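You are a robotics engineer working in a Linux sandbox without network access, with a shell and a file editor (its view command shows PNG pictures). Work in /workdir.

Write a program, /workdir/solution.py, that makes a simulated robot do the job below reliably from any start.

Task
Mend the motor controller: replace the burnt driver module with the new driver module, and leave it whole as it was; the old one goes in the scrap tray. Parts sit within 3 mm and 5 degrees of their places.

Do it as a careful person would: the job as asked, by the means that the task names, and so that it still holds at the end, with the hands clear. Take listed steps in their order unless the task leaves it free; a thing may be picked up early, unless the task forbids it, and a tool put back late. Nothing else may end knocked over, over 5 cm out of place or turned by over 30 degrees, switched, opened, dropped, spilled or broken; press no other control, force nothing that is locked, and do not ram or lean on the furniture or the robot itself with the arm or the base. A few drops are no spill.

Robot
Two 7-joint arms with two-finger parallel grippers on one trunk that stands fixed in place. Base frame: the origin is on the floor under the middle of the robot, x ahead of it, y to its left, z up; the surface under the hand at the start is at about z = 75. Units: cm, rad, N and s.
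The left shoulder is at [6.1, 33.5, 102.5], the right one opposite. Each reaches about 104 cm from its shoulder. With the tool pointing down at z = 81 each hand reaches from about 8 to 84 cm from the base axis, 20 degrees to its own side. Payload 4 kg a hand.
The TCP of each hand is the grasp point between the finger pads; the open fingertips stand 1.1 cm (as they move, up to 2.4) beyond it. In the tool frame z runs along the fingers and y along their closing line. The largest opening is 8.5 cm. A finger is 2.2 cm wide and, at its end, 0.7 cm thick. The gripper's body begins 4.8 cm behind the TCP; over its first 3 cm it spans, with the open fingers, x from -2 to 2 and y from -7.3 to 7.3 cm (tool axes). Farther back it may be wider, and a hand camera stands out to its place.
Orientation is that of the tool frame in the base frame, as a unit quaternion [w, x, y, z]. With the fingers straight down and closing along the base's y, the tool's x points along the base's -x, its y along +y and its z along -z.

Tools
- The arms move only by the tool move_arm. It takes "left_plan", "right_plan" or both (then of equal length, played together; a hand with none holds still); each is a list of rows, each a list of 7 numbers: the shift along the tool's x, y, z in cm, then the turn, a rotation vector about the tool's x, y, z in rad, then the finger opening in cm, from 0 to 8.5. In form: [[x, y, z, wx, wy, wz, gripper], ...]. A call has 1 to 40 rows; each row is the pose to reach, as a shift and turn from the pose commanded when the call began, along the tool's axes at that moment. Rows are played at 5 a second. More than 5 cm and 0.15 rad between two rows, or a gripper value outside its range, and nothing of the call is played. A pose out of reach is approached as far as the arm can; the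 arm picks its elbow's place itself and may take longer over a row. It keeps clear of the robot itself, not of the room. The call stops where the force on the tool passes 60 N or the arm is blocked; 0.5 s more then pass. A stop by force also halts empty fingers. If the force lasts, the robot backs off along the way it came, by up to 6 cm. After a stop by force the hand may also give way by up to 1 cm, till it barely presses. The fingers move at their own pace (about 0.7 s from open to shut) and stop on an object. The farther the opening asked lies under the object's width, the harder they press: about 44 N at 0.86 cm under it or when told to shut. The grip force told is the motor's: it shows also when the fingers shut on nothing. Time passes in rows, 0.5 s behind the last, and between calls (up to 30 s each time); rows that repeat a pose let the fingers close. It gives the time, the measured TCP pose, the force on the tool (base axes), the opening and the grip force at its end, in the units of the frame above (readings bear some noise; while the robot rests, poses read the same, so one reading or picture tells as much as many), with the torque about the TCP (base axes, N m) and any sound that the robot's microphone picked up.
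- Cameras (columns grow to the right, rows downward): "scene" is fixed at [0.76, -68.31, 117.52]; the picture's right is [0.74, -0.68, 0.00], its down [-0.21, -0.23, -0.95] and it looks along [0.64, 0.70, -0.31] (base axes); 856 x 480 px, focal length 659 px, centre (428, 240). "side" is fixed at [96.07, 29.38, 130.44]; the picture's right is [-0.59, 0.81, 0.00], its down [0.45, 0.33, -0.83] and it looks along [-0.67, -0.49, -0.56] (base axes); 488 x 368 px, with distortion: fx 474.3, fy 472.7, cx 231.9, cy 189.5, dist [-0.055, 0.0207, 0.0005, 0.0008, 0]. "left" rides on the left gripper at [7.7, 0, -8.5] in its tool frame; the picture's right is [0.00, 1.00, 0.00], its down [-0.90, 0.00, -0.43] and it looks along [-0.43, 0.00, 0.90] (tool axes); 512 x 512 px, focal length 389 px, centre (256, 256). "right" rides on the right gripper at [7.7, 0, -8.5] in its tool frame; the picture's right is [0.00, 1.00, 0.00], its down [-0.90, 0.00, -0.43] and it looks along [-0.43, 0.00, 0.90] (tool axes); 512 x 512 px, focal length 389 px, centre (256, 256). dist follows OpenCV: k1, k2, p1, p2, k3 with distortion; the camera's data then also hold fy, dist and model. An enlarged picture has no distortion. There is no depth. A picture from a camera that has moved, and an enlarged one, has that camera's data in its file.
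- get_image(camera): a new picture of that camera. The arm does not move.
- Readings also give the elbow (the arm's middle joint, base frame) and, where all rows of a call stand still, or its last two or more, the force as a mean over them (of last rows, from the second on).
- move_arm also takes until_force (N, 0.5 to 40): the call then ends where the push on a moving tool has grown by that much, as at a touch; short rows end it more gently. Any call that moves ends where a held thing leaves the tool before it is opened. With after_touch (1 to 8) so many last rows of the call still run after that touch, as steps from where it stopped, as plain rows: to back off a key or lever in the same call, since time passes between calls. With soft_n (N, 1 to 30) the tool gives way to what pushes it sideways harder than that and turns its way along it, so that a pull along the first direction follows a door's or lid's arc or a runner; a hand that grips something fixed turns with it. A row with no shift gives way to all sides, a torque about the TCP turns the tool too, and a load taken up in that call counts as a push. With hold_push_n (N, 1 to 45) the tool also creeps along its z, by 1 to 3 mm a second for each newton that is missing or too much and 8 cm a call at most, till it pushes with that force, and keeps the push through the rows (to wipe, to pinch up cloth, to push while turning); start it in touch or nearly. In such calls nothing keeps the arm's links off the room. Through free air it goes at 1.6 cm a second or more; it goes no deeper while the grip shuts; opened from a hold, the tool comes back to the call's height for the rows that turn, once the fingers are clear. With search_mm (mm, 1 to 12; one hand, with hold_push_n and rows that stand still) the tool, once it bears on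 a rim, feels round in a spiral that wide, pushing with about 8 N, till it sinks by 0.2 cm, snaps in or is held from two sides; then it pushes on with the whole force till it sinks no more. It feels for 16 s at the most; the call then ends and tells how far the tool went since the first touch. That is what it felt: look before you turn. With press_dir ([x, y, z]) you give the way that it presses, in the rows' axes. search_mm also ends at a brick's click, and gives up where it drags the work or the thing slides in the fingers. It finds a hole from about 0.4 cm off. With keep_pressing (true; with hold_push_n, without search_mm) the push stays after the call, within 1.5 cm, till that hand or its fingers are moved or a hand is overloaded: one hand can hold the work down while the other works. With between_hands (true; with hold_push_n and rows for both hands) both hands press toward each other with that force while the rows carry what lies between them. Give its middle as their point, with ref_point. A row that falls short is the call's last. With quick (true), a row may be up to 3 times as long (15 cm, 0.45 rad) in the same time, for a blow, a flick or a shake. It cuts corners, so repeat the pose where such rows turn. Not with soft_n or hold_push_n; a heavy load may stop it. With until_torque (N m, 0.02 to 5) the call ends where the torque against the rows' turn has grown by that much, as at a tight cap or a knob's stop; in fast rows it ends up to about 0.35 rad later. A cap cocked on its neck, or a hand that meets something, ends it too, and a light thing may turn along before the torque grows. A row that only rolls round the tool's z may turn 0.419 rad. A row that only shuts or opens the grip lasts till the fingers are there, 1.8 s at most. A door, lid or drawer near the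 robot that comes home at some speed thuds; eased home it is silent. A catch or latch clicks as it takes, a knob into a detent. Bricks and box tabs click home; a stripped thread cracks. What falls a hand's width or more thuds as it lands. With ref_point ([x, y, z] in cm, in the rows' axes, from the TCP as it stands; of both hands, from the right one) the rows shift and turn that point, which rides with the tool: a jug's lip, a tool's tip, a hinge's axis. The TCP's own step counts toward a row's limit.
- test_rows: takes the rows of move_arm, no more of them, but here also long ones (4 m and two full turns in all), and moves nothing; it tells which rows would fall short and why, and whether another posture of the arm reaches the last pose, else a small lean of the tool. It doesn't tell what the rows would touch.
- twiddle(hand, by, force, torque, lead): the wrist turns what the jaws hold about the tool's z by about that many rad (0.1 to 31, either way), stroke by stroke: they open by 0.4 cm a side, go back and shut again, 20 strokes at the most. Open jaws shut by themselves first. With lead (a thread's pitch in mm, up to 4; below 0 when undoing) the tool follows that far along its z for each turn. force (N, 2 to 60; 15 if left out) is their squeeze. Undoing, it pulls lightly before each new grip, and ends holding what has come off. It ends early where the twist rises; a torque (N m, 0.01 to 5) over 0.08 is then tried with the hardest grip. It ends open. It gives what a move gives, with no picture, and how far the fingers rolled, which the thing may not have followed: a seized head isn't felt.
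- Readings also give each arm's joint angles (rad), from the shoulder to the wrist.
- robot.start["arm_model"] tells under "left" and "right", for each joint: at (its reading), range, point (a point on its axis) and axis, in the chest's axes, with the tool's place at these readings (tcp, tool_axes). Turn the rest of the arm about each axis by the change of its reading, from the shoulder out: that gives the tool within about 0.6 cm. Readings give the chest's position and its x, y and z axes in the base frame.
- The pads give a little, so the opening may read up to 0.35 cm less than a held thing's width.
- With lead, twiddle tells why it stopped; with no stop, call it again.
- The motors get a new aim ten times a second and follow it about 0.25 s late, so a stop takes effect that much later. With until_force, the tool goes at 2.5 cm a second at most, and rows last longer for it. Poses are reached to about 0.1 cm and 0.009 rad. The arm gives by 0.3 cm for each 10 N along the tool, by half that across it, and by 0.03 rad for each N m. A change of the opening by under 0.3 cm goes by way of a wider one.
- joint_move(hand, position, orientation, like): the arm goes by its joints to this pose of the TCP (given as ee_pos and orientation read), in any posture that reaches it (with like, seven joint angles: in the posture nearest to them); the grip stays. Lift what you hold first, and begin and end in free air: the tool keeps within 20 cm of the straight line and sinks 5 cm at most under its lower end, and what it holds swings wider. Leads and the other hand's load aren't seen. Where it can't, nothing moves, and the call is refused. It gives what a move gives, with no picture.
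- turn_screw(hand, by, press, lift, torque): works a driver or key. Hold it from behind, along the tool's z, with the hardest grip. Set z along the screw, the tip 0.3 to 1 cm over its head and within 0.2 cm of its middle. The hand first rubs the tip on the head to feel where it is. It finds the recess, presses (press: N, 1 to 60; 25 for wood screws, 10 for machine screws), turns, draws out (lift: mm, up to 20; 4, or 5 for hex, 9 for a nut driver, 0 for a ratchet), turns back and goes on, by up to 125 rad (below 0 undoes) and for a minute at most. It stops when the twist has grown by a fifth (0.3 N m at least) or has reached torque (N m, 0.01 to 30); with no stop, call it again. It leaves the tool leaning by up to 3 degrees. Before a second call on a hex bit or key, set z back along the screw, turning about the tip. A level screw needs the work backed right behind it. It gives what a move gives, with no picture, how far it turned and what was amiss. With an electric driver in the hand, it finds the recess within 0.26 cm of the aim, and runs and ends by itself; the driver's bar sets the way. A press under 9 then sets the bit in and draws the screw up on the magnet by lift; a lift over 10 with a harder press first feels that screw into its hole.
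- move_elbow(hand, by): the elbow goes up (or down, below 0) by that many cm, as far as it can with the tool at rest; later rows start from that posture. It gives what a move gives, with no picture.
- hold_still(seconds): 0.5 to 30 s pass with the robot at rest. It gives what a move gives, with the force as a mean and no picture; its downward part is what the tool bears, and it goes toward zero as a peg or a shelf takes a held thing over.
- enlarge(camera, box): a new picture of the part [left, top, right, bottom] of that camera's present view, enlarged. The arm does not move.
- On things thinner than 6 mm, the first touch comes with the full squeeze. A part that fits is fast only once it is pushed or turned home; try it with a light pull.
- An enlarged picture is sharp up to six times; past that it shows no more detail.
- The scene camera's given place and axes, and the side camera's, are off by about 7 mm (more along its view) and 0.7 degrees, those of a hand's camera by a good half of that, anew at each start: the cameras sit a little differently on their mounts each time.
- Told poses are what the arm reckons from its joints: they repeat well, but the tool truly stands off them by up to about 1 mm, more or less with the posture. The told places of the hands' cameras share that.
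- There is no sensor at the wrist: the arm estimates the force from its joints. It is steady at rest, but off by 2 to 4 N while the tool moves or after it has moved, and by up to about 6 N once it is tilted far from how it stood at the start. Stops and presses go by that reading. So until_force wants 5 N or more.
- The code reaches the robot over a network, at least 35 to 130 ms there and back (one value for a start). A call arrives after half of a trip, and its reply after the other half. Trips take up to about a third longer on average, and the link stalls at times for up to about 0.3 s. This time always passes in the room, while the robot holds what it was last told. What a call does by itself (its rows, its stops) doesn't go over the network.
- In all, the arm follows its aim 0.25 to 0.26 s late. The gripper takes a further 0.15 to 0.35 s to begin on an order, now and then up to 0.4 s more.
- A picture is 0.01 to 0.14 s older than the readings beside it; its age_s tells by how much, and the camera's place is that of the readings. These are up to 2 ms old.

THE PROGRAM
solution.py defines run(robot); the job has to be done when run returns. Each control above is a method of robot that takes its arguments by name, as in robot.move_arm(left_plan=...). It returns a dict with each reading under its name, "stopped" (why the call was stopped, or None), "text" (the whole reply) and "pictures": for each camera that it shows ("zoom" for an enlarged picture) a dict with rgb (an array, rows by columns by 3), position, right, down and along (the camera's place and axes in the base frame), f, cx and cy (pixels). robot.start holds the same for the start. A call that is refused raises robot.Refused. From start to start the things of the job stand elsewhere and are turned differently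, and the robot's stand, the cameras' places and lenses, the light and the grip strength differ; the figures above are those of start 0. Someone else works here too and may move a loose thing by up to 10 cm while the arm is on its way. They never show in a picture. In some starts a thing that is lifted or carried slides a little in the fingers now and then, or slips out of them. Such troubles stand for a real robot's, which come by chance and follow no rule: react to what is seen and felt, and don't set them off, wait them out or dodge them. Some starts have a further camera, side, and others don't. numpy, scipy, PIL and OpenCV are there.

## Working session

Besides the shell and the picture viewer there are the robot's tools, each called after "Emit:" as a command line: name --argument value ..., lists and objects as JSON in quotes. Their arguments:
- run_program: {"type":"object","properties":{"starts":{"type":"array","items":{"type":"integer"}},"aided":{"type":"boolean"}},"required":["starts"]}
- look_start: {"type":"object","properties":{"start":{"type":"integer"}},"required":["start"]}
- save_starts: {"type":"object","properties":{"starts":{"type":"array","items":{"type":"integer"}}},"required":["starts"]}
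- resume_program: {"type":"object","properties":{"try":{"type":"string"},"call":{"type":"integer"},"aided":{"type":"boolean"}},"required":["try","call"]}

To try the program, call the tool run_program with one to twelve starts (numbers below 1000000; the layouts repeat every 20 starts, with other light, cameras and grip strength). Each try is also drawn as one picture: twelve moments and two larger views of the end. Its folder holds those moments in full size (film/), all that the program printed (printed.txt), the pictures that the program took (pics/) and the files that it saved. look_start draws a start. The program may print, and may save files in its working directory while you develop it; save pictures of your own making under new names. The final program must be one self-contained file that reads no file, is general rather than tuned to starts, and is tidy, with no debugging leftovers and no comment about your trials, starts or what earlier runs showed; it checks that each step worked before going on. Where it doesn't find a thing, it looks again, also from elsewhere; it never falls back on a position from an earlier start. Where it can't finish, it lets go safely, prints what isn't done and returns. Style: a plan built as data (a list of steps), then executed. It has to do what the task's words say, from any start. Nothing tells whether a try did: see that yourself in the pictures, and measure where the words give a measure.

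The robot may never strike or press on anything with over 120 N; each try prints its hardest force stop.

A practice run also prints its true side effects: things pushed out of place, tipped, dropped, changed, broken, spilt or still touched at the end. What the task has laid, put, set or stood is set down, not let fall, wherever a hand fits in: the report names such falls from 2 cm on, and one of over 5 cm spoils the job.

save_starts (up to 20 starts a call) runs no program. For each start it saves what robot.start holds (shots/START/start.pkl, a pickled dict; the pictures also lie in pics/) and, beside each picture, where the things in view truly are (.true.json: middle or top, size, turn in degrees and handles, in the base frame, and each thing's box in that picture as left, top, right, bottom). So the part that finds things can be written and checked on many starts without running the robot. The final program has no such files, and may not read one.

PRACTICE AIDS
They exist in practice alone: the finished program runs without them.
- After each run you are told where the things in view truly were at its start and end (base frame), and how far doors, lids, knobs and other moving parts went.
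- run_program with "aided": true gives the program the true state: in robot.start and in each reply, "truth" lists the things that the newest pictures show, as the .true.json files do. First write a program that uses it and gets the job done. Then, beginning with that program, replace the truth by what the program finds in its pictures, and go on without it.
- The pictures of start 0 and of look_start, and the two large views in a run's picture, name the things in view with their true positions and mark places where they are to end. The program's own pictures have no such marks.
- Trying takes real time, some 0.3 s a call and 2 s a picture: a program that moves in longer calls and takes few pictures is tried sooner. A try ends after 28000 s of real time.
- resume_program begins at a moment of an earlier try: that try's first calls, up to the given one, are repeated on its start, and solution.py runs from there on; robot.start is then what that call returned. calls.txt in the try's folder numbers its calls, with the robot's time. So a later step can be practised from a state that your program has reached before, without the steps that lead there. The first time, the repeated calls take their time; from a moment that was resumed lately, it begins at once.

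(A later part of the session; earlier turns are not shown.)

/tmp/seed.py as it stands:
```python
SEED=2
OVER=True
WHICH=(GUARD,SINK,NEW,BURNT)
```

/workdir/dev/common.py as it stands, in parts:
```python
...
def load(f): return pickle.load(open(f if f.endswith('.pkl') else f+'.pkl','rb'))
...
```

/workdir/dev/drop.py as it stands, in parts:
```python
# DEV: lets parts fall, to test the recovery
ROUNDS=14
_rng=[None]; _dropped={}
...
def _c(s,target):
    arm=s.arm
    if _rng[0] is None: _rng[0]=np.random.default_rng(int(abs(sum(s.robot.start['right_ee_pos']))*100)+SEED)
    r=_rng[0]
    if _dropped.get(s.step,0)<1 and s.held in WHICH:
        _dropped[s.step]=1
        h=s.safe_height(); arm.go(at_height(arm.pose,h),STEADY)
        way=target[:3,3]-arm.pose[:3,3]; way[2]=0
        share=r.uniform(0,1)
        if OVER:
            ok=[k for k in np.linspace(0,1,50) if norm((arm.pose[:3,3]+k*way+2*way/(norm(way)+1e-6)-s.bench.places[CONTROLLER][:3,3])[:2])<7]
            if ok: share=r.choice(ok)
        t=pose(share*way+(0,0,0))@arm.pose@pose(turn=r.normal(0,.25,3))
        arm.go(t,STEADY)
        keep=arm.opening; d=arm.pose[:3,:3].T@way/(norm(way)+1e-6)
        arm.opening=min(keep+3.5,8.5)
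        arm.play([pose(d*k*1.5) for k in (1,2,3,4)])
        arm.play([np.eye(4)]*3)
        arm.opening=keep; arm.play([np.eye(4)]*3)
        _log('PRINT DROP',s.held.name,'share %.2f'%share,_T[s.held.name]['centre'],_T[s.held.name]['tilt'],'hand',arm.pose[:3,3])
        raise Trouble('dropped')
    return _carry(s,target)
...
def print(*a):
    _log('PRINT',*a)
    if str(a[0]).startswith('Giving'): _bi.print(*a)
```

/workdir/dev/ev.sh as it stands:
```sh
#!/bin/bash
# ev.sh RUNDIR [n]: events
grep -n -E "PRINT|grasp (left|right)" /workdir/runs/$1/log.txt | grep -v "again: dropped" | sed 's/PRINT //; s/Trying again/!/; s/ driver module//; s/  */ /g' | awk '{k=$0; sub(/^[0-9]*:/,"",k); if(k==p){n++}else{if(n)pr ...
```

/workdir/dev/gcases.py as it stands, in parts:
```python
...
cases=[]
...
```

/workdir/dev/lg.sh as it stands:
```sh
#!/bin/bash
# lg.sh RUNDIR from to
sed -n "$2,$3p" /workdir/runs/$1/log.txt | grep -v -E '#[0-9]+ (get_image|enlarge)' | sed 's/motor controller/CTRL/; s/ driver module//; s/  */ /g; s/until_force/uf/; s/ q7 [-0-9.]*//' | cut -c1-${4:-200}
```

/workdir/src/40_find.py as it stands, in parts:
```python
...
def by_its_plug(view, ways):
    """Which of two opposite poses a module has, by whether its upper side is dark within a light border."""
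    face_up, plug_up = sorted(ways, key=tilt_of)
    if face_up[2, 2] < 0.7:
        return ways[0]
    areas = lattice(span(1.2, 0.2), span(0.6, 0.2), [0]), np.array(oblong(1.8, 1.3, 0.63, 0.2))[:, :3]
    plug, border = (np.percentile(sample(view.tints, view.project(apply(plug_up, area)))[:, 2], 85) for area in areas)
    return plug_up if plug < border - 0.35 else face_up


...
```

```bash
cd /workdir && sed -i 's/border - 0.35/border - 0.5/' src/40_find.py && printf 'SEED=5\nOVER=True\nWHICH=(GUARD,SINK,NEW,BURNT)\n' > /tmp/seed.py; sed -i 's/r.normal(0,.25,3)/r.normal(0,.12,3)/; s/^ROUNDS=14/ROUNDS=11/' dev/drop.py; dev/build.sh /tmp/seed.py dev/drop.py
```

```text
1651 solution.py
```

Emit:
run_program --starts '[22,29,23,1,10,11]' --aided true

```text
start 22: the program ran to its end; ended at 1238 s after 519 calls; force stops 0; side effects: none; picture: runs/033_start22/film.png
truly, at the start (base frame, cm): heat sink middle [61.5, 3.5, 79.7], turned -90.0 degrees; new driver module middle [55.8, -20.7, 75.9], turned 154.0 degrees; clear guard middle [61.5, 3.5, 79.1], turned -90.0 degrees; burnt driver module middle [61.5, 3.5, 77.8], turned -90.0 degrees; scrap top [61.8, 21.0, 75.4], turned -105.0 degrees; scrap tray middle [61.8, 21.0, 76.0], turned -105.0 degrees; motor controller middle [61.5, 3.5, 77.5], turned -90.0 degrees; module pad middle [62.0, -10.0, 75.3], turned -90.0 degrees; magnifying glass middle [82.0, 25.0, 75.9], turned -160.0 degrees
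truly, at the end (base frame, cm): heat sink middle [61.4, 3.5, 79.7], turned -90.0 degrees; new driver module middle [61.4, 3.5, 77.8], turned -90.0 degrees; clear guard middle [61.4, 3.5, 79.1], turned -90.0 degrees; burnt driver module middle [61.8, 21.0, 76.3], turned -127.0 degrees; scrap top [61.8, 21.0, 75.4], turned -105.0 degrees; scrap tray middle [61.8, 21.0, 76.0], turned -105.0 degrees

start 29: the program ran to its end; ended at 1333 s after 560 calls; force stops 0; side effects: none; picture: runs/033_start29/film.png
truly, at the start (base frame, cm): heat sink middle [61.5, -1.5, 79.7], turned -90.0 degrees; new driver module middle [59.6, -16.7, 76.2], turned 75.0 degrees; clear guard middle [61.5, -1.5, 79.1], turned -90.0 degrees; burnt driver module middle [61.5, -1.5, 77.8], turned -90.0 degrees; scrap top [58.3, 17.7, 75.4], turned -70.0 degrees; module pad middle [63.3, -16.7, 75.3], turned -83.0 degrees; scrap tray middle [58.3, 17.7, 76.0], turned -70.0 degrees; motor controller middle [61.5, -1.5, 77.5], turned -90.0 degrees; solder wire dispenser middle [73.5, -42.8, 75.8], turned 2.0 degrees; controller board middle [82.0, -30.0, 75.8], turned -83.0 degrees
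truly, at the end (base frame, cm): heat sink middle [61.5, -1.5, 79.7], turned -90.0 degrees; new driver module middle [61.4, -1.5, 77.8], turned -90.0 degrees; clear guard middle [61.4, -1.5, 79.1], turned 90.0 degrees; burnt driver module middle [58.3, 17.9, 76.9], turned 153.0 degrees; scrap top [58.3, 17.7, 75.4], turned -70.0 degrees; scrap tray middle [58.3, 17.7, 76.0], turned -70.0 degrees
truly, parts that move: extractor rotor turns from 0 (shut) to 360 (open) degrees: 0 at the start, 0 to 0 on the way, 0 at the end

start 23: the program ran to its end; ended at 1547 s after 685 calls; force stops 0; side effects: none; picture: runs/033_start23/film.png
truly, at the start (base frame, cm): heat sink middle [56.5, 8.5, 79.7], turned -90.0 degrees; new driver module middle [43.9, 2.3, 75.9], turned -1.0 degrees; clear guard middle [56.5, 8.5, 79.1], turned -90.0 degrees; burnt driver module middle [56.5, 8.5, 77.8], turned -90.0 degrees; scrap top [54.6, 22.9, 75.4], turned -80.0 degrees; module pad middle [57.0, -5.0, 75.3], turned -90.0 degrees; motor controller middle [56.5, 8.5, 77.5], turned -90.0 degrees; scrap tray middle [54.6, 22.9, 76.0], turned -80.0 degrees; magnifying glass middle [77.0, 30.0, 75.9], turned -160.0 degrees; debug plug middle [71.0, 57.0, 76.2], turned -90.0 degrees; black needle probe middle [70.9, 63.6, 78.3], turned -90.0 degrees; cross screwdriver middle [79.0, -1.5, 76.5], turned -175.0 degrees; controller board middle [77.0, -20.0, 75.8], turned -83.0 degrees; knurled nut middle [77.0, 57.0, 75.7], turned -90.0 degrees; solder wire dispenser middle [68.5, -32.8, 75.8], turned 2.0 degrees
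truly, at the end (base frame, cm): heat sink middle [56.4, 8.5, 79.7], turned -90.0 degrees; new driver module middle [56.5, 8.5, 77.8], turned -91.0 degrees; clear guard middle [56.5, 8.5, 79.1], turned 90.0 degrees; burnt driver module middle [54.7, 22.7, 76.3], turned -144.0 degrees; scrap top [54.6, 22.9, 75.4], turned -80.0 degrees; scrap tray middle [54.6, 22.9, 76.0], turned -80.0 degrees; solder wire dispenser middle [68.5, -32.8, 75.8], turned 2.0 degrees
truly, parts that move: fume extractor switch turns from -12 (shut) to 12 (open) degrees: -12 at the start, -12 to -12 on the way, -12 at the end

start 1: the program ran to its end; ended at 1690 s after 678 calls; force stops 0; side effects: none; picture: runs/033_start1/film.png
truly, at the start (base frame, cm): heat sink middle [51.5, -1.5, 79.7], turned -90.0 degrees; new driver module middle [59.4, -13.6, 75.9], turned -51.0 degrees; clear guard middle [51.5, -1.5, 79.1], turned -90.0 degrees; burnt driver module middle [51.5, -1.5, 77.8], turned -90.0 degrees; scrap top [49.4, 17.7, 75.4], turned -82.0 degrees; module pad middle [52.0, -15.0, 75.3], turned -90.0 degrees; motor controller middle [51.5, -1.5, 77.5], turned -90.0 degrees; scrap tray middle [49.4, 17.7, 76.0], turned -82.0 degrees; controller board middle [72.0, -30.0, 75.8], turned -83.0 degrees; cross screwdriver middle [74.0, -11.5, 76.5], turned -175.0 degrees; magnifying glass middle [72.0, 20.0, 75.9], turned -160.0 degrees; solder wire dispenser middle [63.5, -42.8, 75.8], turned 2.0 degrees; antistatic brush middle [82.2, -19.0, 75.6], turned -172.0 degrees; sensor board middle [72.0, -43.0, 75.6], turned -96.0 degrees; debug plug middle [66.0, 47.0, 76.2], turned -90.0 degrees; black needle probe middle [65.9, 53.6, 78.3], turned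 -90.0 degrees
truly, at the end (base frame, cm): heat sink middle [51.5, -1.5, 79.7], turned -90.0 degrees; new driver module middle [51.4, -1.4, 77.8], turned -90.0 degrees; clear guard middle [51.4, -1.5, 79.1], turned 90.0 degrees; burnt driver module middle [49.5, 17.4, 76.3], turned 71.0 degrees; scrap top [49.4, 17.7, 75.4], turned -82.0 degrees; scrap tray middle [49.4, 17.7, 76.0], turned -82.0 degrees; solder wire dispenser middle [63.5, -42.8, 75.8], turned 2.0 degrees; black needle probe middle [65.9, 53.6, 78.3], turned -90.0 degrees; debug plug middle [66.0, 47.0, 76.2], turned -90.0 degrees; module pad middle [52.0, -15.0, 75.3], turned -90.0 degrees; yellow needle probe middle [65.9, 57.2, 78.3], turned -90.0 degrees; red needle probe middle [65.9, 60.8, 78.3], turned -90.0 degrees; green needle probe middle [70.1, 53.6, 78.3], turned -90.0 degrees; yellow needle probe middle [70.1, 57.2, 78.3], turned -90.0 degrees

start 10: the program ran to its end; ended at 1459 s after 608 calls; force stops 0; side effects: none; picture: runs/033_start10/film.png
truly, at the start (base frame, cm): heat sink middle [46.5, -1.5, 79.7], turned -90.0 degrees; new driver module middle [49.5, -22.9, 75.9], turned -76.0 degrees; clear guard middle [46.5, -1.5, 79.1], turned -90.0 degrees; burnt driver module middle [46.5, -1.5, 77.8], turned -90.0 degrees; scrap top [45.3, 14.3, 75.4], turned -59.0 degrees; scrap tray middle [45.3, 14.3, 76.0], turned -59.0 degrees; module pad middle [47.0, -15.0, 75.3], turned -90.0 degrees; magnifying glass middle [67.0, 20.0, 75.9], turned -160.0 degrees; motor controller middle [46.5, -1.5, 77.5], turned -90.0 degrees; debug plug middle [61.0, 47.0, 76.2], turned -90.0 degrees; knurled nut middle [67.0, 47.0, 75.7], turned -90.0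 degrees; cross screwdriver middle [69.0, -11.5, 76.5], turned -175.0 degrees; controller board middle [67.0, -30.0, 75.8], turned -83.0 degrees; knurled nut middle [73.0, 47.0, 75.7], turned -90.0 degrees; solder wire dispenser middle [58.5, -42.8, 75.8], turned 2.0 degrees
truly, at the end (base frame, cm): heat sink middle [46.5, -1.6, 79.7], turned -91.0 degrees; new driver module middle [46.5, -1.5, 77.8], turned -90.0 degrees; clear guard middle [46.5, -1.6, 79.1], turned -90.0 degrees; burnt driver module middle [45.4, 14.3, 76.3], turned 158.0 degrees; scrap top [45.3, 14.3, 75.4], turned -59.0 degrees; solder wire dispenser middle [58.5, -42.8, 75.8], turned 2.0 degrees; debug plug middle [61.0, 47.0, 76.2], turned -90.0 degrees; scrap tray middle [45.3, 14.3, 76.0], turned -59.0 degrees; module pad middle [47.0, -15.0, 75.3], turned -90.0 degrees; sensor board middle [67.0, -43.0, 75.6], turned -96.0 degrees; probe holder middle [63.0, 59.0, 76.9], turned -90.0 degrees; controller board middle [67.0, -30.0, 75.8], turned -83.0 degrees; magnifying glass middle [67.0, 20.0, 75.9], turned -160.0 degrees
truly, parts that move: extractor rotor turns from 0 (shut) to 360 (open) degrees: 0 at the start, 0 to 0 on the way, 0 at the end; fume extractor switch turns from -12 (shut) to 12 (open) degrees: -12 at the start, -12 to -12 on the way, -12 at the end

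start 11: the program ran to its end; ended at 1418 s after 590 calls; force stops 0; side effects: none; picture: runs/033_start11/film.png
truly, at the start (base frame, cm): heat sink middle [46.5, -6.5, 79.7], turned -90.0 degrees; new driver module middle [58.1, -9.1, 75.9], turned -82.0 degrees; clear guard middle [46.5, -6.5, 79.1], turned -90.0 degrees; burnt driver module middle [46.5, -6.5, 77.8], turned -90.0 degrees; scrap top [44.9, 12.2, 75.4], turned -98.0 degrees; module pad middle [47.0, -20.0, 75.3], turned -90.0 degrees; scrap tray middle [44.9, 12.2, 76.0], turned -98.0 degrees; motor controller middle [46.5, -6.5, 77.5], turned -90.0 degrees; controller board middle [67.0, -35.0, 75.8], turned -83.0 degrees; cross screwdriver middle [69.0, -16.5, 76.5], turned -175.0 degrees; magnifying glass middle [67.0, 15.0, 75.9], turned -160.0 degrees; solder wire dispenser middle [58.5, -47.8, 75.8], turned 2.0 degrees; antistatic brush middle [77.2, -24.0, 75.6], turned -172.0 degrees; sensor board middle [67.0, -48.0, 75.6], turned -96.0 degrees
truly, at the end (base frame, cm): heat sink middle [46.5, -6.5, 79.7], turned -90.0 degrees; new driver module middle [46.4, -6.6, 77.8], turned -90.0 degrees; clear guard middle [46.4, -6.6, 79.1], turned -90.0 degrees; burnt driver module middle [44.8, 11.7, 76.3], turned -104.0 degrees; scrap top [44.9, 12.2, 75.4], turned -98.0 degrees; black needle probe middle [60.9, 48.6, 78.3], turned -90.0 degrees; yellow needle probe middle [60.9, 52.2, 78.3], turned -90.0 degrees; debug plug middle [61.0, 42.0, 76.2], turned -90.0 degrees; module pad middle [47.0, -20.0, 75.3], turned -90.0 degrees; solder wire dispenser middle [58.5, -47.8, 75.8], turned 2.0 degrees; red needle probe middle [60.9, 55.8, 78.3], turned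 -90.0 degrees; green needle probe middle [65.1, 48.6, 78.3], turned -90.0 degrees; yellow needle probe middle [65.1, 52.2, 78.3], turned -90.0 degrees; white needle probe middle [60.9, 59.4, 78.3], turned -90.0 degrees; probe holder middle [63.0, 54.0, 76.9], turned -90.0 degrees; red needle probe middle [65.1, 55.8, 78.3], turned -90.0 degrees
truly, parts that move: extractor rotor turns from 0 (shut) to 360 (open) degrees: 0 at the start, 0 to 0 on the way, 0 at the end
```

```bash
cd /workdir; for d in runs/033_*; do echo == $d; dev/ev.sh ${d##*/} 90 | grep -E '!|more|DROP|Giv' | sed 's/share [0-9.]* //; s/ hand .*//' | cut -c1-90; done
```

```text
== runs/033_start1
57:DROP clear guard [36.9, -6.7, 77.2] 180
204:DROP heat sink [62.2, -5.1, 76.0] 180
433:DROP burnt [46.9, 9.1, 75.9] 180
596:DROP new [71.4, -5.0, 75.9] 180
815:DROP heat sink [53.8, -6.2, 78.9] 22
964:DROP clear guard [47.1, -23.7, 77.2] 180
1000:!: the fingers didn't close squarely on the clear guard.
== runs/033_start10
58:DROP clear guard [64.9, -8.7, 78.5] 98
310:DROP heat sink [60.7, -3.0, 76.6] 90
418:DROP burnt [48.6, -3.6, 78.2] 174
565:DROP new [42.4, -11.2, 75.9] 180
802:DROP heat sink [47.2, -2.5, 79.7] 0
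951:DROP clear guard [46.6, -1.5, 79.5] 0
986:!: the fingers didn't close squarely on the clear guard.
== runs/033_start11
57:DROP clear guard [54.8, -19.0, 77.8] 90
211:DROP heat sink [56.6, -4.7, 76.1] 178
424:DROP burnt [46.4, -2.4, 80.1] 57
590:DROP new [47.4, -6.9, 78.3] 180
803:DROP heat sink [54.1, -9.7, 77.0] 17
917:DROP clear guard [46.6, -7.3, 80.4] 13
949:!: the fingers met something on their way to the clear guard.
== runs/033_start22
61:DROP clear guard [47.4, 4.0, 77.2] 180
228:DROP heat sink [48.5, 8.3, 76.6] 90
342:DROP burnt [59.5, 6.7, 78.7] 37
467:DROP new [62.0, 3.0, 78.3] 0
579:DROP heat sink [68.2, 3.5, 77.2] 20
629:!: the fingers didn't close squarely on the heat sink.
675:!: the heat sink has slipped from the fingers.
803:DROP clear guard [61.4, 3.2, 79.5] 0
== runs/033_start23
79:DROP clear guard [49.1, -0.2, 77.8] 90
217:DROP heat sink [43.2, 8.1, 76.6] 90
279:!: the heat sink has slipped from the fingers.
325:DROP burnt [54.6, 12.3, 78.5] 33
421:!: the fingers met something on their way to the new.
455:DROP new [47.3, 0.8, 75.9] 0
554:!: the heat sink has slipped from the fingers.
583:!: the heat sink has slipped from the fingers.
622:DROP heat sink [64.1, 9.1, 76.0] 180
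867:DROP clear guard [50.5, -3.5, 77.6] 176
895:!: the fingers didn't close squarely on the clear guard.
922:!: the fingers didn't close squarely on the clear guard.
950:!: the fingers didn't close squarely on the clear guard.
1070:!: the clear guard was stopped on its way down.
== runs/033_start29
58:DROP clear guard [52.3, -18.7, 77.8] 90
207:DROP heat sink [50.0, 0.4, 76.0] 180
316:!: the heat sink has slipped from the fingers.
383:DROP burnt [61.4, 9.4, 76.5] 90
499:DROP new [52.1, -1.8, 76.5] 90
652:DROP heat sink [50.9, -3.4, 76.0] 180
866:DROP clear guard [63.3, -9.2, 79.6] 30
```

```bash
cd /workdir && for a in "23 880 895" "23 936 950" "10 972 986" "1 985 1000" "22 614 629"; do set -- $a; echo "= $1"; dev/lg.sh 033_start$1 $2 $3 400 | grep -E "fit_tumbled|fit_flat .*', '|grasp|\*|gap" | sed 's/\[.v.*.\] score/score/; s/moved [0-9.]* [0-9.]*//; s/{.uf[^}]*}//; s/ t [0-9.]* / /' | grep -v -E "^ #[0-9]+ . (2|[4-9]|[0-9][0-9]) " | cut -c1-130; done; dev/lg.sh 033_start23 1062 1070 170
```

```text
= 23
 fit_tumbled clear guard score 0.53 [57.74 8.31 80.42 y89.9 t89.9]  err [ 4.99 11.82 2.83] y-58.1 (t176)
 grasp left 4.5 False regrasps 1.0 leans 60 -30
 #534 l 3 [ 0.19 -0.06 -0.48 -0.01 -0.03 -0. 6.1 ]  -> [55.58, 12.55, 83.07] F [0.6, 0.0, -0.3] gap 6.12 
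 #536 l 3 [0. 0. 0. 0. 0. 0. 3.5] -> [55.61, 12.55, 83.18] F [1.8, -0.3, -0.7] gap 3.52 
= 23
 grasp right 4.5 False regrasps 1.0 leans 59 -30
 #575 r 3 [0. 0. 0. 0. 0. 0. 3.5] -> [56.24, 4.43, 81.88] F [2.1, -1.1, -1.3] gap 3.56 
= 10
 * clear guard [45.8, -2.2, 79.5] 92.0 2
 * clear guard [45.7, -2.2, 79.5] 91.0 0
 #561 l 3 [0. 0. 0. 0. 0. 0. 3.5] -> [44.72, 4.74, 82.27] F [5.3, 3.3, -0.9] gap 3.52 
 * heat sink [46.4, -1.6, 79.7] -90.0 2
 * clear guard [45.5, -2.2, 79.5] 91.0 2
= 1
 fit_tumbled clear guard score 0.51 [53.22 -1.64 79.23 y90.0 t82.5]  err [ 3.89 22.06 2.33] y5.0 (t180)
 grasp right 4.5 False regrasps 1.0 leans 59 -30
 #576 r 3 [0. 0. 0. 0. 0. 0. 3.5] -> [51.31, -5.65, 82.09] F [-0.6, -1.4, 1.4] gap 3.52 
= 22
 grasp left 3.2 False regrasps 0.0 leans 26 45
 * heat sink [76.2, 5.5, 76.0] -174.0 0
 #375 l 3 [0. 0. 0. 0. 0. 0. 2.2] -> [67.49, 3.57, 79.57] F [-0.1, -0.7, -3.6] gap 2.19 
 #647 r 4 [-5.01 0.07 0.18 -0. 0.01 0.01 4.6 ] -> [44.3, -12.89, 92.31] F [0.8, -0.9, -0.2] gap 5.6 t 1485.5 
 * clear guard [44.3, -13.0, 88.7] 149.0 60
 #648 r 10 [ 0.01 0.01 -0.12 -0. 1.05 0. 4.6 ] -> [44.22, -12.85, 92.5] F [1.3, 0.3, -1.8] gap 5.6 t 1488.0 
 * clear guard [47.0, -14.5, 90.7] 149.0 0
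 fit_held clear guard v649 score 0.76 [46.91 -14.51 88.40 y-31.2 t0.5] moved 0.02 0.003 err [-0.01 -0. -0.05] y-0.2 (t0)
 #650 r 31 [-10.31 -0.02 5.97 0.01 -0.01 -0. 4.6 ] {'uf': 10.493977674485716} -> [44.25, -12.96, 84.62] F [1.8, -0.2, -0.2] gap 4.6 t 1493.0 stopped in row 22 (right hand
 * clear guard [46.0, -15.8, 77.2] 168.0 0
PRINT Trying again: the clear guard was stopped on its way down.
```

```bash
cd /workdir && for a in "10 951 972" "23 896 936"; do set -- $a; dev/lg.sh 033_start$1 $2 $3 400 | grep -E "fit_tumbled|fit_flat .*', '|grasp" | sed 's/moved [0-9.]* [0-9.]*//' | cut -c1-150; done; python dev/gcases.py >/dev/null; python - <<'E'
import pickle,numpy as np
C=[c for c in pickle.load(open('/workdir/dev/cases.pkl','rb')) if c['kind']=='tumbled' and c['d']>'032']
for name,h in (('clear guard',2.25),('heat sink',1.05),('module',.9)):
  for side in (0,1):
    G=[];B=[]
    for c in C:
        if name not in c['name'] or (50<c['pose'][4]<130)!=side: continue
        t=c['true']; tl=c['pose'][4]; good=abs(np.linalg.norm(np.subtract(t['centre'],c['pose'][:3]))-h)<.35 and min(abs(tl-t['tilt']),abs(180-tl-t['tilt']))<6
        (G if good else B).append(c['score'])
    print(name,'side' if side else 'level','true',len(G),sorted(G)[:6],'false',len(B),sorted(B)[::-1][:8])
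E
```

```text
 fit_flat clear guard ['v545', 'v546'] score 0.46 [46.06 0.07 74.94 y90.2 t0.0]  err [-0.54 1.57 -2.31] y-11.8 (t0)
 fit_tumbled clear guard ['v545', 'v546', 'v548', 'v549'] score 0.55 [46.37 0.93 79.27 y88.9 t81.7]  err [-2.46 2.43 0.1 ] y-13.1 (t0)
 grasp left 4.5 False regrasps 1.0 leans 52 -30
 fit_flat clear guard ['v542', 'v543'] score 0.38 [56.02 7.19 80.80 y92.6 t0.1]  err [ 5.52 10.69 5.45] y-55.4 (t176)
 fit_tumbled clear guard ['v542', 'v543', 'v545', 'v546'] score 0.51 [56.19 8.98 77.46 y90.2 t14.4]  err [ 5.13 12.44 2.03] y-57.8 (t176)
 grasp left 5.6 True regrasps 0.0 leans -1 0
 fit_flat clear guard ['v560', 'v561'] score 0.44 [55.56 8.35 77.29 y89.9 t0.3]  err [ 5.07 11.84 1.94] y-58.1 (t176)
 fit_tumbled clear guard ['v560', 'v561', 'v563', 'v564'] score 0.53 [58.17 8.41 79.29 y89.8 t83.8]  err [ 5.43 11.92 1.93] y-58.2 (t176)
clear guard level true 14 [0.44, 0.46, 0.49, 0.56, 0.57, 0.6] false 16 [0.51, 0.5, 0.5, 0.48, 0.47, 0.46, 0.45, 0.42]
clear guard side true 29 [0.57, 0.62, 0.63, 0.64, 0.64, 0.66] false 55 [0.55, 0.53, 0.53, 0.51, 0.51, 0.49, 0.48, 0.48]
heat sink level true 27 [0.78, 0.78, 0.8, 0.82, 0.82, 0.83] false 13 [0.6, 0.59, 0.58, 0.57, 0.55, 0.54, 0.54, 0.53]
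heat sink side true 12 [0.76, 0.76, 0.82, 0.84, 0.84, 0.85] false 18 [0.61, 0.58, 0.56, 0.56, 0.55, 0.55, 0.55, 0.55]
module level true 17 [0.81, 0.84, 0.86, 0.86, 0.89, 0.89] false 11 [0.97, 0.69, 0.61, 0.58, 0.57, 0.57, 0.56, 0.54]
module side true 10 [0.73, 0.83, 0.84, 0.85, 0.87, 0.87] false 30 [0.66, 0.65, 0.64, 0.64, 0.64, 0.64, 0.62, 0.62]
```

```bash
cd /workdir && grep -n "leeway" src/*.py && cat dev/build.sh && cat dev/ed.py && wc -l src/*.py
```

```text
src/25_things.py:14:    leeway: float = 0.0     # how much less will do in pictures from two sides
src/25_things.py:61:GUARD = Thing("clear guard", guard_shape(), (9, 5.6, 4.5), CLEAR, face=4, sure=0.58, leeway=0.08,
src/25_things.py:63:SINK = Thing("heat sink", sink_shape(), (7.2, 3.2, 2.1), GOLD, face=1, sure=0.68, leeway=0.05,
src/70_job.py:132:        return score > thing.sure - thing.leeway and self.recognise(thing, views, frame)
#!/bin/sh
# build.sh [final | extra dev files]
cd /workdir
if [ "$1" = final ]; then cat src/*.py > solution.py; else cat src/*.py dev/spy.py "$@" > solution.py; fi
python -m py_compile solution.py && wc -l solution.py
def sub(f,a,b,c=1):
    f='/workdir/src/'+[x for x in __import__('os').listdir('/workdir/src') if x.startswith(f)][0]
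    t=open(f).read(); assert t.count(a)>=1,(f,a); open(f,'w').write(t.replace(a,b) if c==0 else t.replace(a,b,c))
def between(f,a,b,new):
    import os
    f='/workdir/src/'+[x for x in os.listdir('/workdir/src') if x.startswith(f)][0]
    t=open(f).read(); i=t.index(a); j=t.index(b,i) if b else len(t); open(f,'w').write(t[:i]+new+t[j:])
   57 src/00_head.py
   80 src/10_geometry.py
  141 src/20_shapes.py
   80 src/25_things.py
  210 src/30_fit.py
  165 src/40_find.py
  212 src/50_arm.py
  154 src/60_bench.py
  440 src/70_job.py
 1539 total
```

```bash
cd /workdir && cat src/70_job.py
```

```text
# --------------------------------------------------------------------------
# Carrying out the plan
# --------------------------------------------------------------------------

class Job:
    def __init__(self, robot):
        self.robot = robot
        self.arms = [Arm(robot, "right"), Arm(robot, "left")]
        self.bench = Bench()
        self.held = None        # the part in the hand
        self.grasp = None
        self.hold = None        # its pose in the tool's frame
        self.tried_grasps = []  # tool poses, since a grasp last held
        self.offers = 0         # attempts to put it down from this grasp

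    # ---- the hands

    def rise(self):
        height = self.safe_height()
        if self.arm.pose[2, 3] < height:
            self.arm.go(at_height(self.arm.pose, height), STEADY)

    def safe_height(self):
        """Height of the TCP at which the hand clears everything, as does its load even if that slides."""
        top = self.bench.top(self.held)
        if self.held is None:
            return max(self.bench.level + HOVER, top + 5)
        corners = apply(self.hold, self.held.corners)
        may_turn = not self.grasp.square or self.arm.pose[2, 2] > -0.99
        hang = max(norm(corners, axis=1) if may_turn else corners[:, 2])
        overlap = fingertip(self.grasp.width) - corners[:, 2].min()
        return top + HEADROOM + np.clip(overlap, 1, SLIDE) + hang

    def travel(self, tool):
        self.arm.travel(tool, self.safe_height(), STEADY if self.held else BRISK)

    def park(self, arm):
        arm.travel(steadied(arm.pose), self.bench.level + HOVER, BRISK)
        arm.travel(arm.aside, self.bench.level + 20, BRISK)

    def use(self, arm):
        if arm is not self.arm:
            self.park(self.arm)
            self.arm = arm
        if not arm.calibrated:
            self.calibrate()

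    def calibrate(self):
        """Looks at the controller from four sides, to learn how the hand's camera sits."""
        arm, views = self.arm, []
        rough = self.sight(CONTROLLER)
        for yaw, lean, back, height in ((0.3, 0, 0, 13), (2.9, 0, 0, 13), (1.57, -0.35, 4, 15), (1.57, 0, 0, HOVER)):
            position = rough[:3, 3] + (0, back * arm.side, height)
            self.travel(arm.viewpoint(position, yaw, lean))
            views.append(arm.look())
        arm.mount, frame = camera_mount(views, rough)
        arm.calibrated = True
        self.bench.level = frame[2, 3]
        self.bench.note(CONTROLLER, frame)

    # ---- looking

    def overview(self, point):
        height = self.bench.level + (HOVER + 2 if self.held else OVERVIEW)
        self.travel(self.arm.viewpoint((point[0] + 3, point[1], height), 0.3, -0.18))
        view = self.arm.look()
        if self.held is None:
            self.bench.overviews.append(view)
        return view

    def search(self, thing):
        """Yields likely poses of a thing, looking from one place after another."""
        last = self.bench.places.get(thing)
        around = self.bench.places.get(CONTROLLER, pose(WORK_AREA)) if last is None else last
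        if last is None:
            for view in list(self.bench.overviews):
                yield from candidates(thing, view, self.bench.level)[:1]
        for offset in ((0, 0), (0, -14), (0, 14), (12, 0), (-12, 0), (6, -28), (6, 28)):
            view = self.overview(around[:2, 3] + offset)
            yield from candidates(thing, view, self.bench.level, last)[:2]

    def sight(self, thing):
        """About where a thing is, from high above."""
        for frame, merit in self.search(thing):
            if merit > thing.sure + 0.2:
                return levelled(frame)
        raise Trouble(f"the {thing.name} is nowhere to be seen")

    def close_views(self, thing, frame, yaw):
        point = apply(frame, thing.middle)
        down_there = pointing_down((*point[:2], self.bench.level), 0)
        if self.held is None and self.arm.spare(down_there) < -2:
            self.use(max(self.arms, key=lambda arm: arm.spare(down_there)))
        self.travel(self.arm.viewpoint((*point[:2], self.safe_height()), yaw))
        return self.arm.look_closely(point, thing.radius + 2.5)

    def recognise(self, thing, views, frame):
        """Notes a thing's pose, if it can lie so and the pictures bear out its looks there."""
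        if view_share(thing, views[0], frame) < 0.4:
            return False
        last = self.bench.places.get(thing, frame)
        if thing.is_part:
            ways = self.bench.ways_to_lie(thing, frame)
            if not ways:
                return False
            frame = ways[0]
            if len(ways) > 1:
                frame = by_its_lid(views, ways, last) if thing is GUARD else by_its_plug(views[-1], ways)
        if thing in (SINK, NEW, BURNT) and max(stands_out(thing, view, frame) for view in views) < 0.1:
            return False
        turned = thing is not CONTROLLER and frame[:3, 0] @ last[:3, 0] < 0
        if thing in (NEW, BURNT) and tilt_of(frame) < 0.9:
            if (burn_mark(views[-1], frame) > 0.12) != (thing is BURNT):
                return False
            if thing is NEW:
                turned = long_line_side(views[-1], frame) > 0
        frame = frame @ HALF_TURN if turned else frame
        self.bench.note(thing, levelled(frame) if tilt_of(frame) < 0.04 else frame)
        return True

    def inspect(self, thing, rough):
        """Looks from close by at where a thing may be, from two sides if need be, and notes how it lies."""
        views = self.close_views(thing, rough, math.pi / 2)
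        frame, score = fit_flat(thing, views, levelled(rough), self.bench.screens(thing))
        if score > thing.sure and self.recognise(thing, views, frame):
            return True
        if not thing.is_part:
            return False
        views += self.close_views(thing, rough, 0.2)
        frame, score = fit_tumbled(thing, views, rough, self.bench)
        return score > thing.sure - thing.leeway and self.recognise(thing, views, frame)

    def guesses(self, thing):
        """Yields where to look for a thing: where it was, on the controller if it was near, and all around."""
        last = self.bench.places[thing]
        yield last
        if thing.is_part and 1 < apart(last, self.bench.seat_of(thing))[0] < 8:
            yield self.bench.seat_of(thing)
        for frame, _ in self.search(thing):
            yield frame

    def locate(self, thing):
        bench = self.bench
        if thing in bench.seated:
            self.locate(CONTROLLER)
            seat = bench.seat_of(thing)
            frame, score = fit(thing.shape, [self.arm.view], seat, FLAT, screens=bench.screens(thing))
            if score > 0.75 * thing.sure and apart(frame, seat)[0] < 0.3:
                return
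            bench.seated.remove(thing)
        if not any(self.inspect(thing, guess) for guess in self.guesses(thing)):
            raise Trouble(f"the {thing.name} is nowhere to be seen")

    def follow(self, thing, view):
        """Makes sure from one picture that a thing is still in its place, and refines that."""
        before = self.bench.places[thing]
        screens = self.bench.screens(thing)
        if tilt_of(before) < 0.01:
            frame, score = fit_flat(thing, [view], before, screens)
            frame = levelled(frame)
        else:
            frame, score = fit(thing.shape, [view], before, FREE, screens=screens)
        distance, angle = apart(frame, before)
        in_place = distance < 0.5 and angle < 0.12
        if score < (0.72 if in_place else 0.85) * thing.sure or (thing.is_part and not in_place):
            return False
        self.bench.note(thing, frame)
        return True

    def check_hold(self):
        """Looks at the part in the fingers, which may have slid; gives the picture."""
        arm, part = self.arm, self.held
        view = arm.look()
        if abs(arm.gap - self.grasp.width) > 0.5:
            raise Trouble(f"the {part.name} has slipped from the fingers")
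        before = arm.pose @ self.hold
        frame, score = fit_held(part, view, before)
        if score > 0.7 * part.sure:
            self.hold = inv(arm.pose) @ frame
        self.bench.note(part, arm.pose @ self.hold)
        if apart(arm.pose @ self.hold, before)[1] > ASKEW:
            raise Trouble(f"the {part.name} has turned in the fingers")
        return view

    def is_done(self, part, goal):
        bench = self.bench
        frame = bench.places[part]
        if goal == SEAT:
            return part in bench.seated
        if goal == SCRAP:
            corners = apply(inv(bench.places[TRAY]) @ frame, part.corners)
            inside = (abs(corners[:, :2]) < np.divide(TRAY.size[:2], 2)).all()
            return inside and corners[:, 2].min() < TRAY_FLOOR + 0.4
        return tilt_of(frame) < 0.1 and frame[2, 3] < bench.level + 0.8

    # ---- picking up

    def effort(self, arm, grasp, part, frame):
        """How awkward a grasp is with the part at a pose."""
        tool = frame @ grasp.tool
        lean, roll = 1 + tool[2, 2], abs(tool[2, 1])
        return arm.strain(tool) + self.bench.crowding(grasp.hand_at(frame), part) + lean + 12 * roll

    def choose_grasp(self, part, goal):
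        """Takes on the hand and the grasp with the least effort, here and at the goal."""
        bench = self.bench
        frame = bench.places[part]

        def cost(option):
            arm, grasp = option
            tool = there = frame @ grasp.tool
            if goal == SEAT and grasp.square:
                there = bench.seat_of(part) @ grasp.tool
            elif goal == SCRAP:
                there = steadied(pose(bench.places[TRAY][:3, 3] - frame[:3, 3]) @ tool)
            added_strain = max(arm.strain(there) - arm.strain(tool), 0)
            setting_down = 1 + (grasp.rest @ grasp.tool)[2, 2] + apply(grasp.rest, part.middle)[2]
            work_left = 2 * (not grasp.square) + (0.2 if goal == SCRAP else 5) * grasp.regrasps
            failures = sum(apart(tool, tried)[0] < 1.5 and abs(tool[:3, 1] @ tried[:3, 1]) > 0.9
                           for tried in self.tried_grasps)
            return (self.effort(arm, grasp, part, frame) + added_strain + setting_down + work_left
                    + 2 * abs(grasp.tool[2, 1]) + 0.6 * (arm is not self.arm) + 4 * failures)

        grasps = [grasp for grasp in grasps_of(part, frame) if grasp.square or part not in bench.seated]
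        for arm, grasp in sorted(product(self.arms, grasps), key=cost)[:16]:
            self.use(arm)
            if arm.reaches(frame @ grasp.tool, self.safe_height()):
                return grasp
        raise Trouble(f"the {part.name} can't be gripped as it lies")

    def pick_up(self, part, goal):
        grasp = self.choose_grasp(part, goal)
        arm, bench = self.arm, self.bench
        tool = bench.places[part] @ grasp.tool
        self.tried_grasps.append(tool)
        arm.opening = min(grasp.width + FINGER_PLAY, WIDE_OPEN)
        near = tool @ pose((0, 0, -APPROACH))
        self.travel(near)
        if not (arm.feel_to(near, SLOW) and arm.feel_to(tool, SLOW)):
            raise Trouble(f"the fingers met something on their way to the {part.name}")
        shown = self.follow(CONTROLLER if part in bench.seated else part, arm.look())
        if (grasp.square and not shown) or apart(bench.places[part] @ grasp.tool, tool)[0] > 0.6:
            raise Trouble(f"the {part.name} is no longer between the fingers")
        arm.settle(bench.places[part] @ grasp.tool)
        arm.grip(grasp.width - SQUEEZE, shut=True)
        if abs(arm.gap - grasp.width) > 0.4:
            raise Trouble(f"the fingers didn't close squarely on the {part.name}")
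        self.tried_grasps.clear()
        bench.seated.discard(part)
        self.held, self.grasp, self.hold = part, grasp, inv(grasp.tool)
        if not arm.go(raised(arm.pose, part.guide + 0.6), 2 * CREEP, until_force=30):
            raise Trouble(f"the {part.name} didn't come up")
        self.rise()
        self.check_hold()

    # ---- putting down

    def carry_over(self, target):
        """Brings the part above a pose and looks at it there."""
        self.travel(target @ inv(self.hold))
        return self.check_hold()

    def lower_to(self, target, height):
        if not self.arm.feel_to(raised(target, height) @ inv(self.hold), SLOW):
            raise Trouble(f"the {self.held.name} was stopped on its way down")
        return self.check_hold()

    def height_over(self, target):
        return apply(self.arm.pose @ self.hold, self.held.middle)[2] - apply(target, self.held.middle)[2]

    def touch_down(self, target):
        """Lowers the part till it bears on something; tells whether that is at the target."""
        if self.arm.feel_to(raised(self.arm.pose, -self.height_over(target) - 1.5), CREEP):
            raise Trouble(f"nothing bears the {self.held.name}")
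        return self.is_down(target)

    def is_down(self, target):
        if self.height_over(target) > 0.25:
            self.check_hold()
        return self.height_over(target) < 0.35

    def lying_at(self, point, next_grasps=()):
        """The pose to set the part down in at a point: easy for the hand now and for one of the next grasps."""
        arm, grasp, tool = self.arm, self.grasp, inv(self.hold)

        def cost(frame):
            swing = wrap(swing_between(arm.pose, frame @ tool))
            onward = min((self.effort(arm, other, self.held, frame) for other in next_grasps), default=0)
            return self.effort(arm, grasp, self.held, frame) + 0.3 * abs(swing) + onward

        yaws = swing_between(grasp.rest @ tool, arm.pose) + span(3, 0.25)
        for frame in sorted((upright(*point, yaw) @ grasp.rest for yaw in yaws), key=cost)[:16]:
            if arm.reaches(frame @ tool, self.safe_height()):
                return frame
        self.bench.bad_spots.append(point)
        raise Trouble(f"the place for the {self.held.name} is out of reach")

    def put_on_bench(self):
        part, grasp = self.held, self.grasp
        spot = self.bench.free_spot(part, self.arm)
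        righting = [other for other in grasps_of(part, grasp.rest) if other.regrasps < grasp.regrasps]
        target = self.lying_at(spot, righting)
        self.carry_over(target)
        self.bench.bad_spots.append(spot)
        self.lower_to(target, 1.5)
        if not self.touch_down(target):
            raise Trouble(f"something lies under the {part.name}")
        self.bench.bad_spots.pop()
        self.let_go(target)

    def carry_to(self, base, target):
        """Brings the part low over a pose on a base, which may have moved; gives that pose as it now is."""
        places = self.bench.places
        spot = inv(places[base]) @ target
        if not self.follow(base, self.carry_over(target)):
            self.locate(base)
            self.carry_over(places[base] @ spot)
        if not self.follow(base, self.lower_to(places[base] @ spot, self.held.guide + 1.4)):
            raise Trouble(f"the {base.name} is no longer under the {self.held.name}")
        return places[base] @ spot

    def put_in_tray(self):
        target = self.carry_to(TRAY, self.lying_at(apply(self.bench.places[TRAY], (0, 0, TRAY_FLOOR))))
        self.arm.settle(raised(target, 2) @ inv(self.hold))
        if not self.touch_down(target):
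            raise Trouble(f"the {self.held.name} doesn't reach the floor of the tray")
        self.let_go(target)

    def put_on_seat(self):
        arm, part = self.arm, self.held
        seat = self.carry_to(CONTROLLER, self.bench.seat_of(part))
        arm.settle(raised(seat, part.guide + 0.4) @ inv(self.hold))
        arm.sounds.clear()
        down = self.touch_down(seat)
        if not (arm.heard("snap") if part.snaps else down):
            arm.play([np.eye(4)] * 4, hold_push_n=part.push, search_mm=4, press_dir=(-arm.pose[2, :3]).tolist())
            if not (arm.heard("snap") if part.snaps else self.is_down(seat)):
                raise Trouble(f"the {part.name} didn't go home")
        self.bench.seated.add(part)
        self.let_go(seat)

    def let_go(self, frame):
        self.bench.note(self.held, frame)
        self.held, self.offers = None, 0
        self.withdraw()

    def withdraw(self):
        """Opens the hand just enough to come free, and fully once it is clear."""
        if self.arm.shut:
            self.arm.grip(max(self.arm.gap, self.arm.opening + SQUEEZE) + FINGER_PLAY)
        self.rise()
        self.arm.grip(WIDE_OPEN)

    def put_down(self, goal):
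        """Puts the part at its goal or, if it needs another grasp for that, on the bench."""
        self.offers += 1
        askew = apart(self.hold, inv(self.grasp.tool))[1] > ASKEW
        if goal == SEAT and self.offers <= 2 and self.grasp.square and not askew:
            self.put_on_seat()
        elif goal == SCRAP and self.offers <= 3:
            self.put_in_tray()
        else:
            self.put_on_bench()

    # ---- steps

    def recover(self):
        """After a trouble: finds out whether the part is still in the hand, and gets clear."""
        arm = self.arm
        if self.held:
            arm.grip(arm.opening, shut=True)
            if arm.gap > self.grasp.width - 0.5:
                self.rise()
            else:
                self.bench.fallen.add(self.held)
                self.let_go(at_height(levelled(arm.pose @ self.hold), self.bench.level))
        else:
            self.withdraw()

    def persist(self, attempt, *arguments):
        """Repeats an attempt till it tells that its aim is reached."""
        for _ in range(ROUNDS):
            try:
                if attempt(*arguments):
                    return
            except (Trouble, self.robot.Refused) as trouble:
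                print(f"Trying again: {trouble}.")
                self.recover()
        raise Trouble("it failed time after time")

    def survey(self):
        """Makes sure that everything is there before anything is taken apart."""
        for arm in reversed(self.arms):
            arm.unwind()
            if arm is not self.arm:
                self.park(arm)
        self.use(self.arm)
        for side in (1, -1):
            self.overview(self.bench.places[CONTROLLER][:2, 3] + (-2, 13 * side))
        for thing in (TRAY, NEW):
            self.bench.note(thing, self.sight(thing))
        return True

    def advance(self, part, goal):
        """Looks where the part is and, unless that is its goal, moves it there."""
        if self.held is None:
            self.locate(part)
            if self.is_done(part, goal):
                return True
            self.pick_up(part, goal)
        self.put_down(goal)
        return False

    def finish(self):
        """Sets down what the hand still holds, on a free spot if it can, and takes the hand away."""
        with suppress(Trouble, self.robot.Refused):
            if self.held:
                self.put_on_bench()
        with suppress(Trouble, self.robot.Refused):
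            if self.held:
                self.arm.feel_to(at_height(self.arm.pose, self.bench.level), CREEP)
                self.let_go(self.arm.pose @ self.hold)
            self.park(self.arm)


def run(robot):
    job = Job(robot)
    steps = list(PLAN)
    try:
        job.persist(job.survey)
        while steps:
            job.persist(job.advance, *steps[0])
            part, goal = steps.pop(0)
            print(f"Done: the {part.name} {goal}.")
    except (Trouble, robot.Refused) as trouble:
        print(f"Giving up: {trouble}.")
        for part, goal in steps:
            print(f"Not done: the {part.name} {goal}.")
    job.finish()
```

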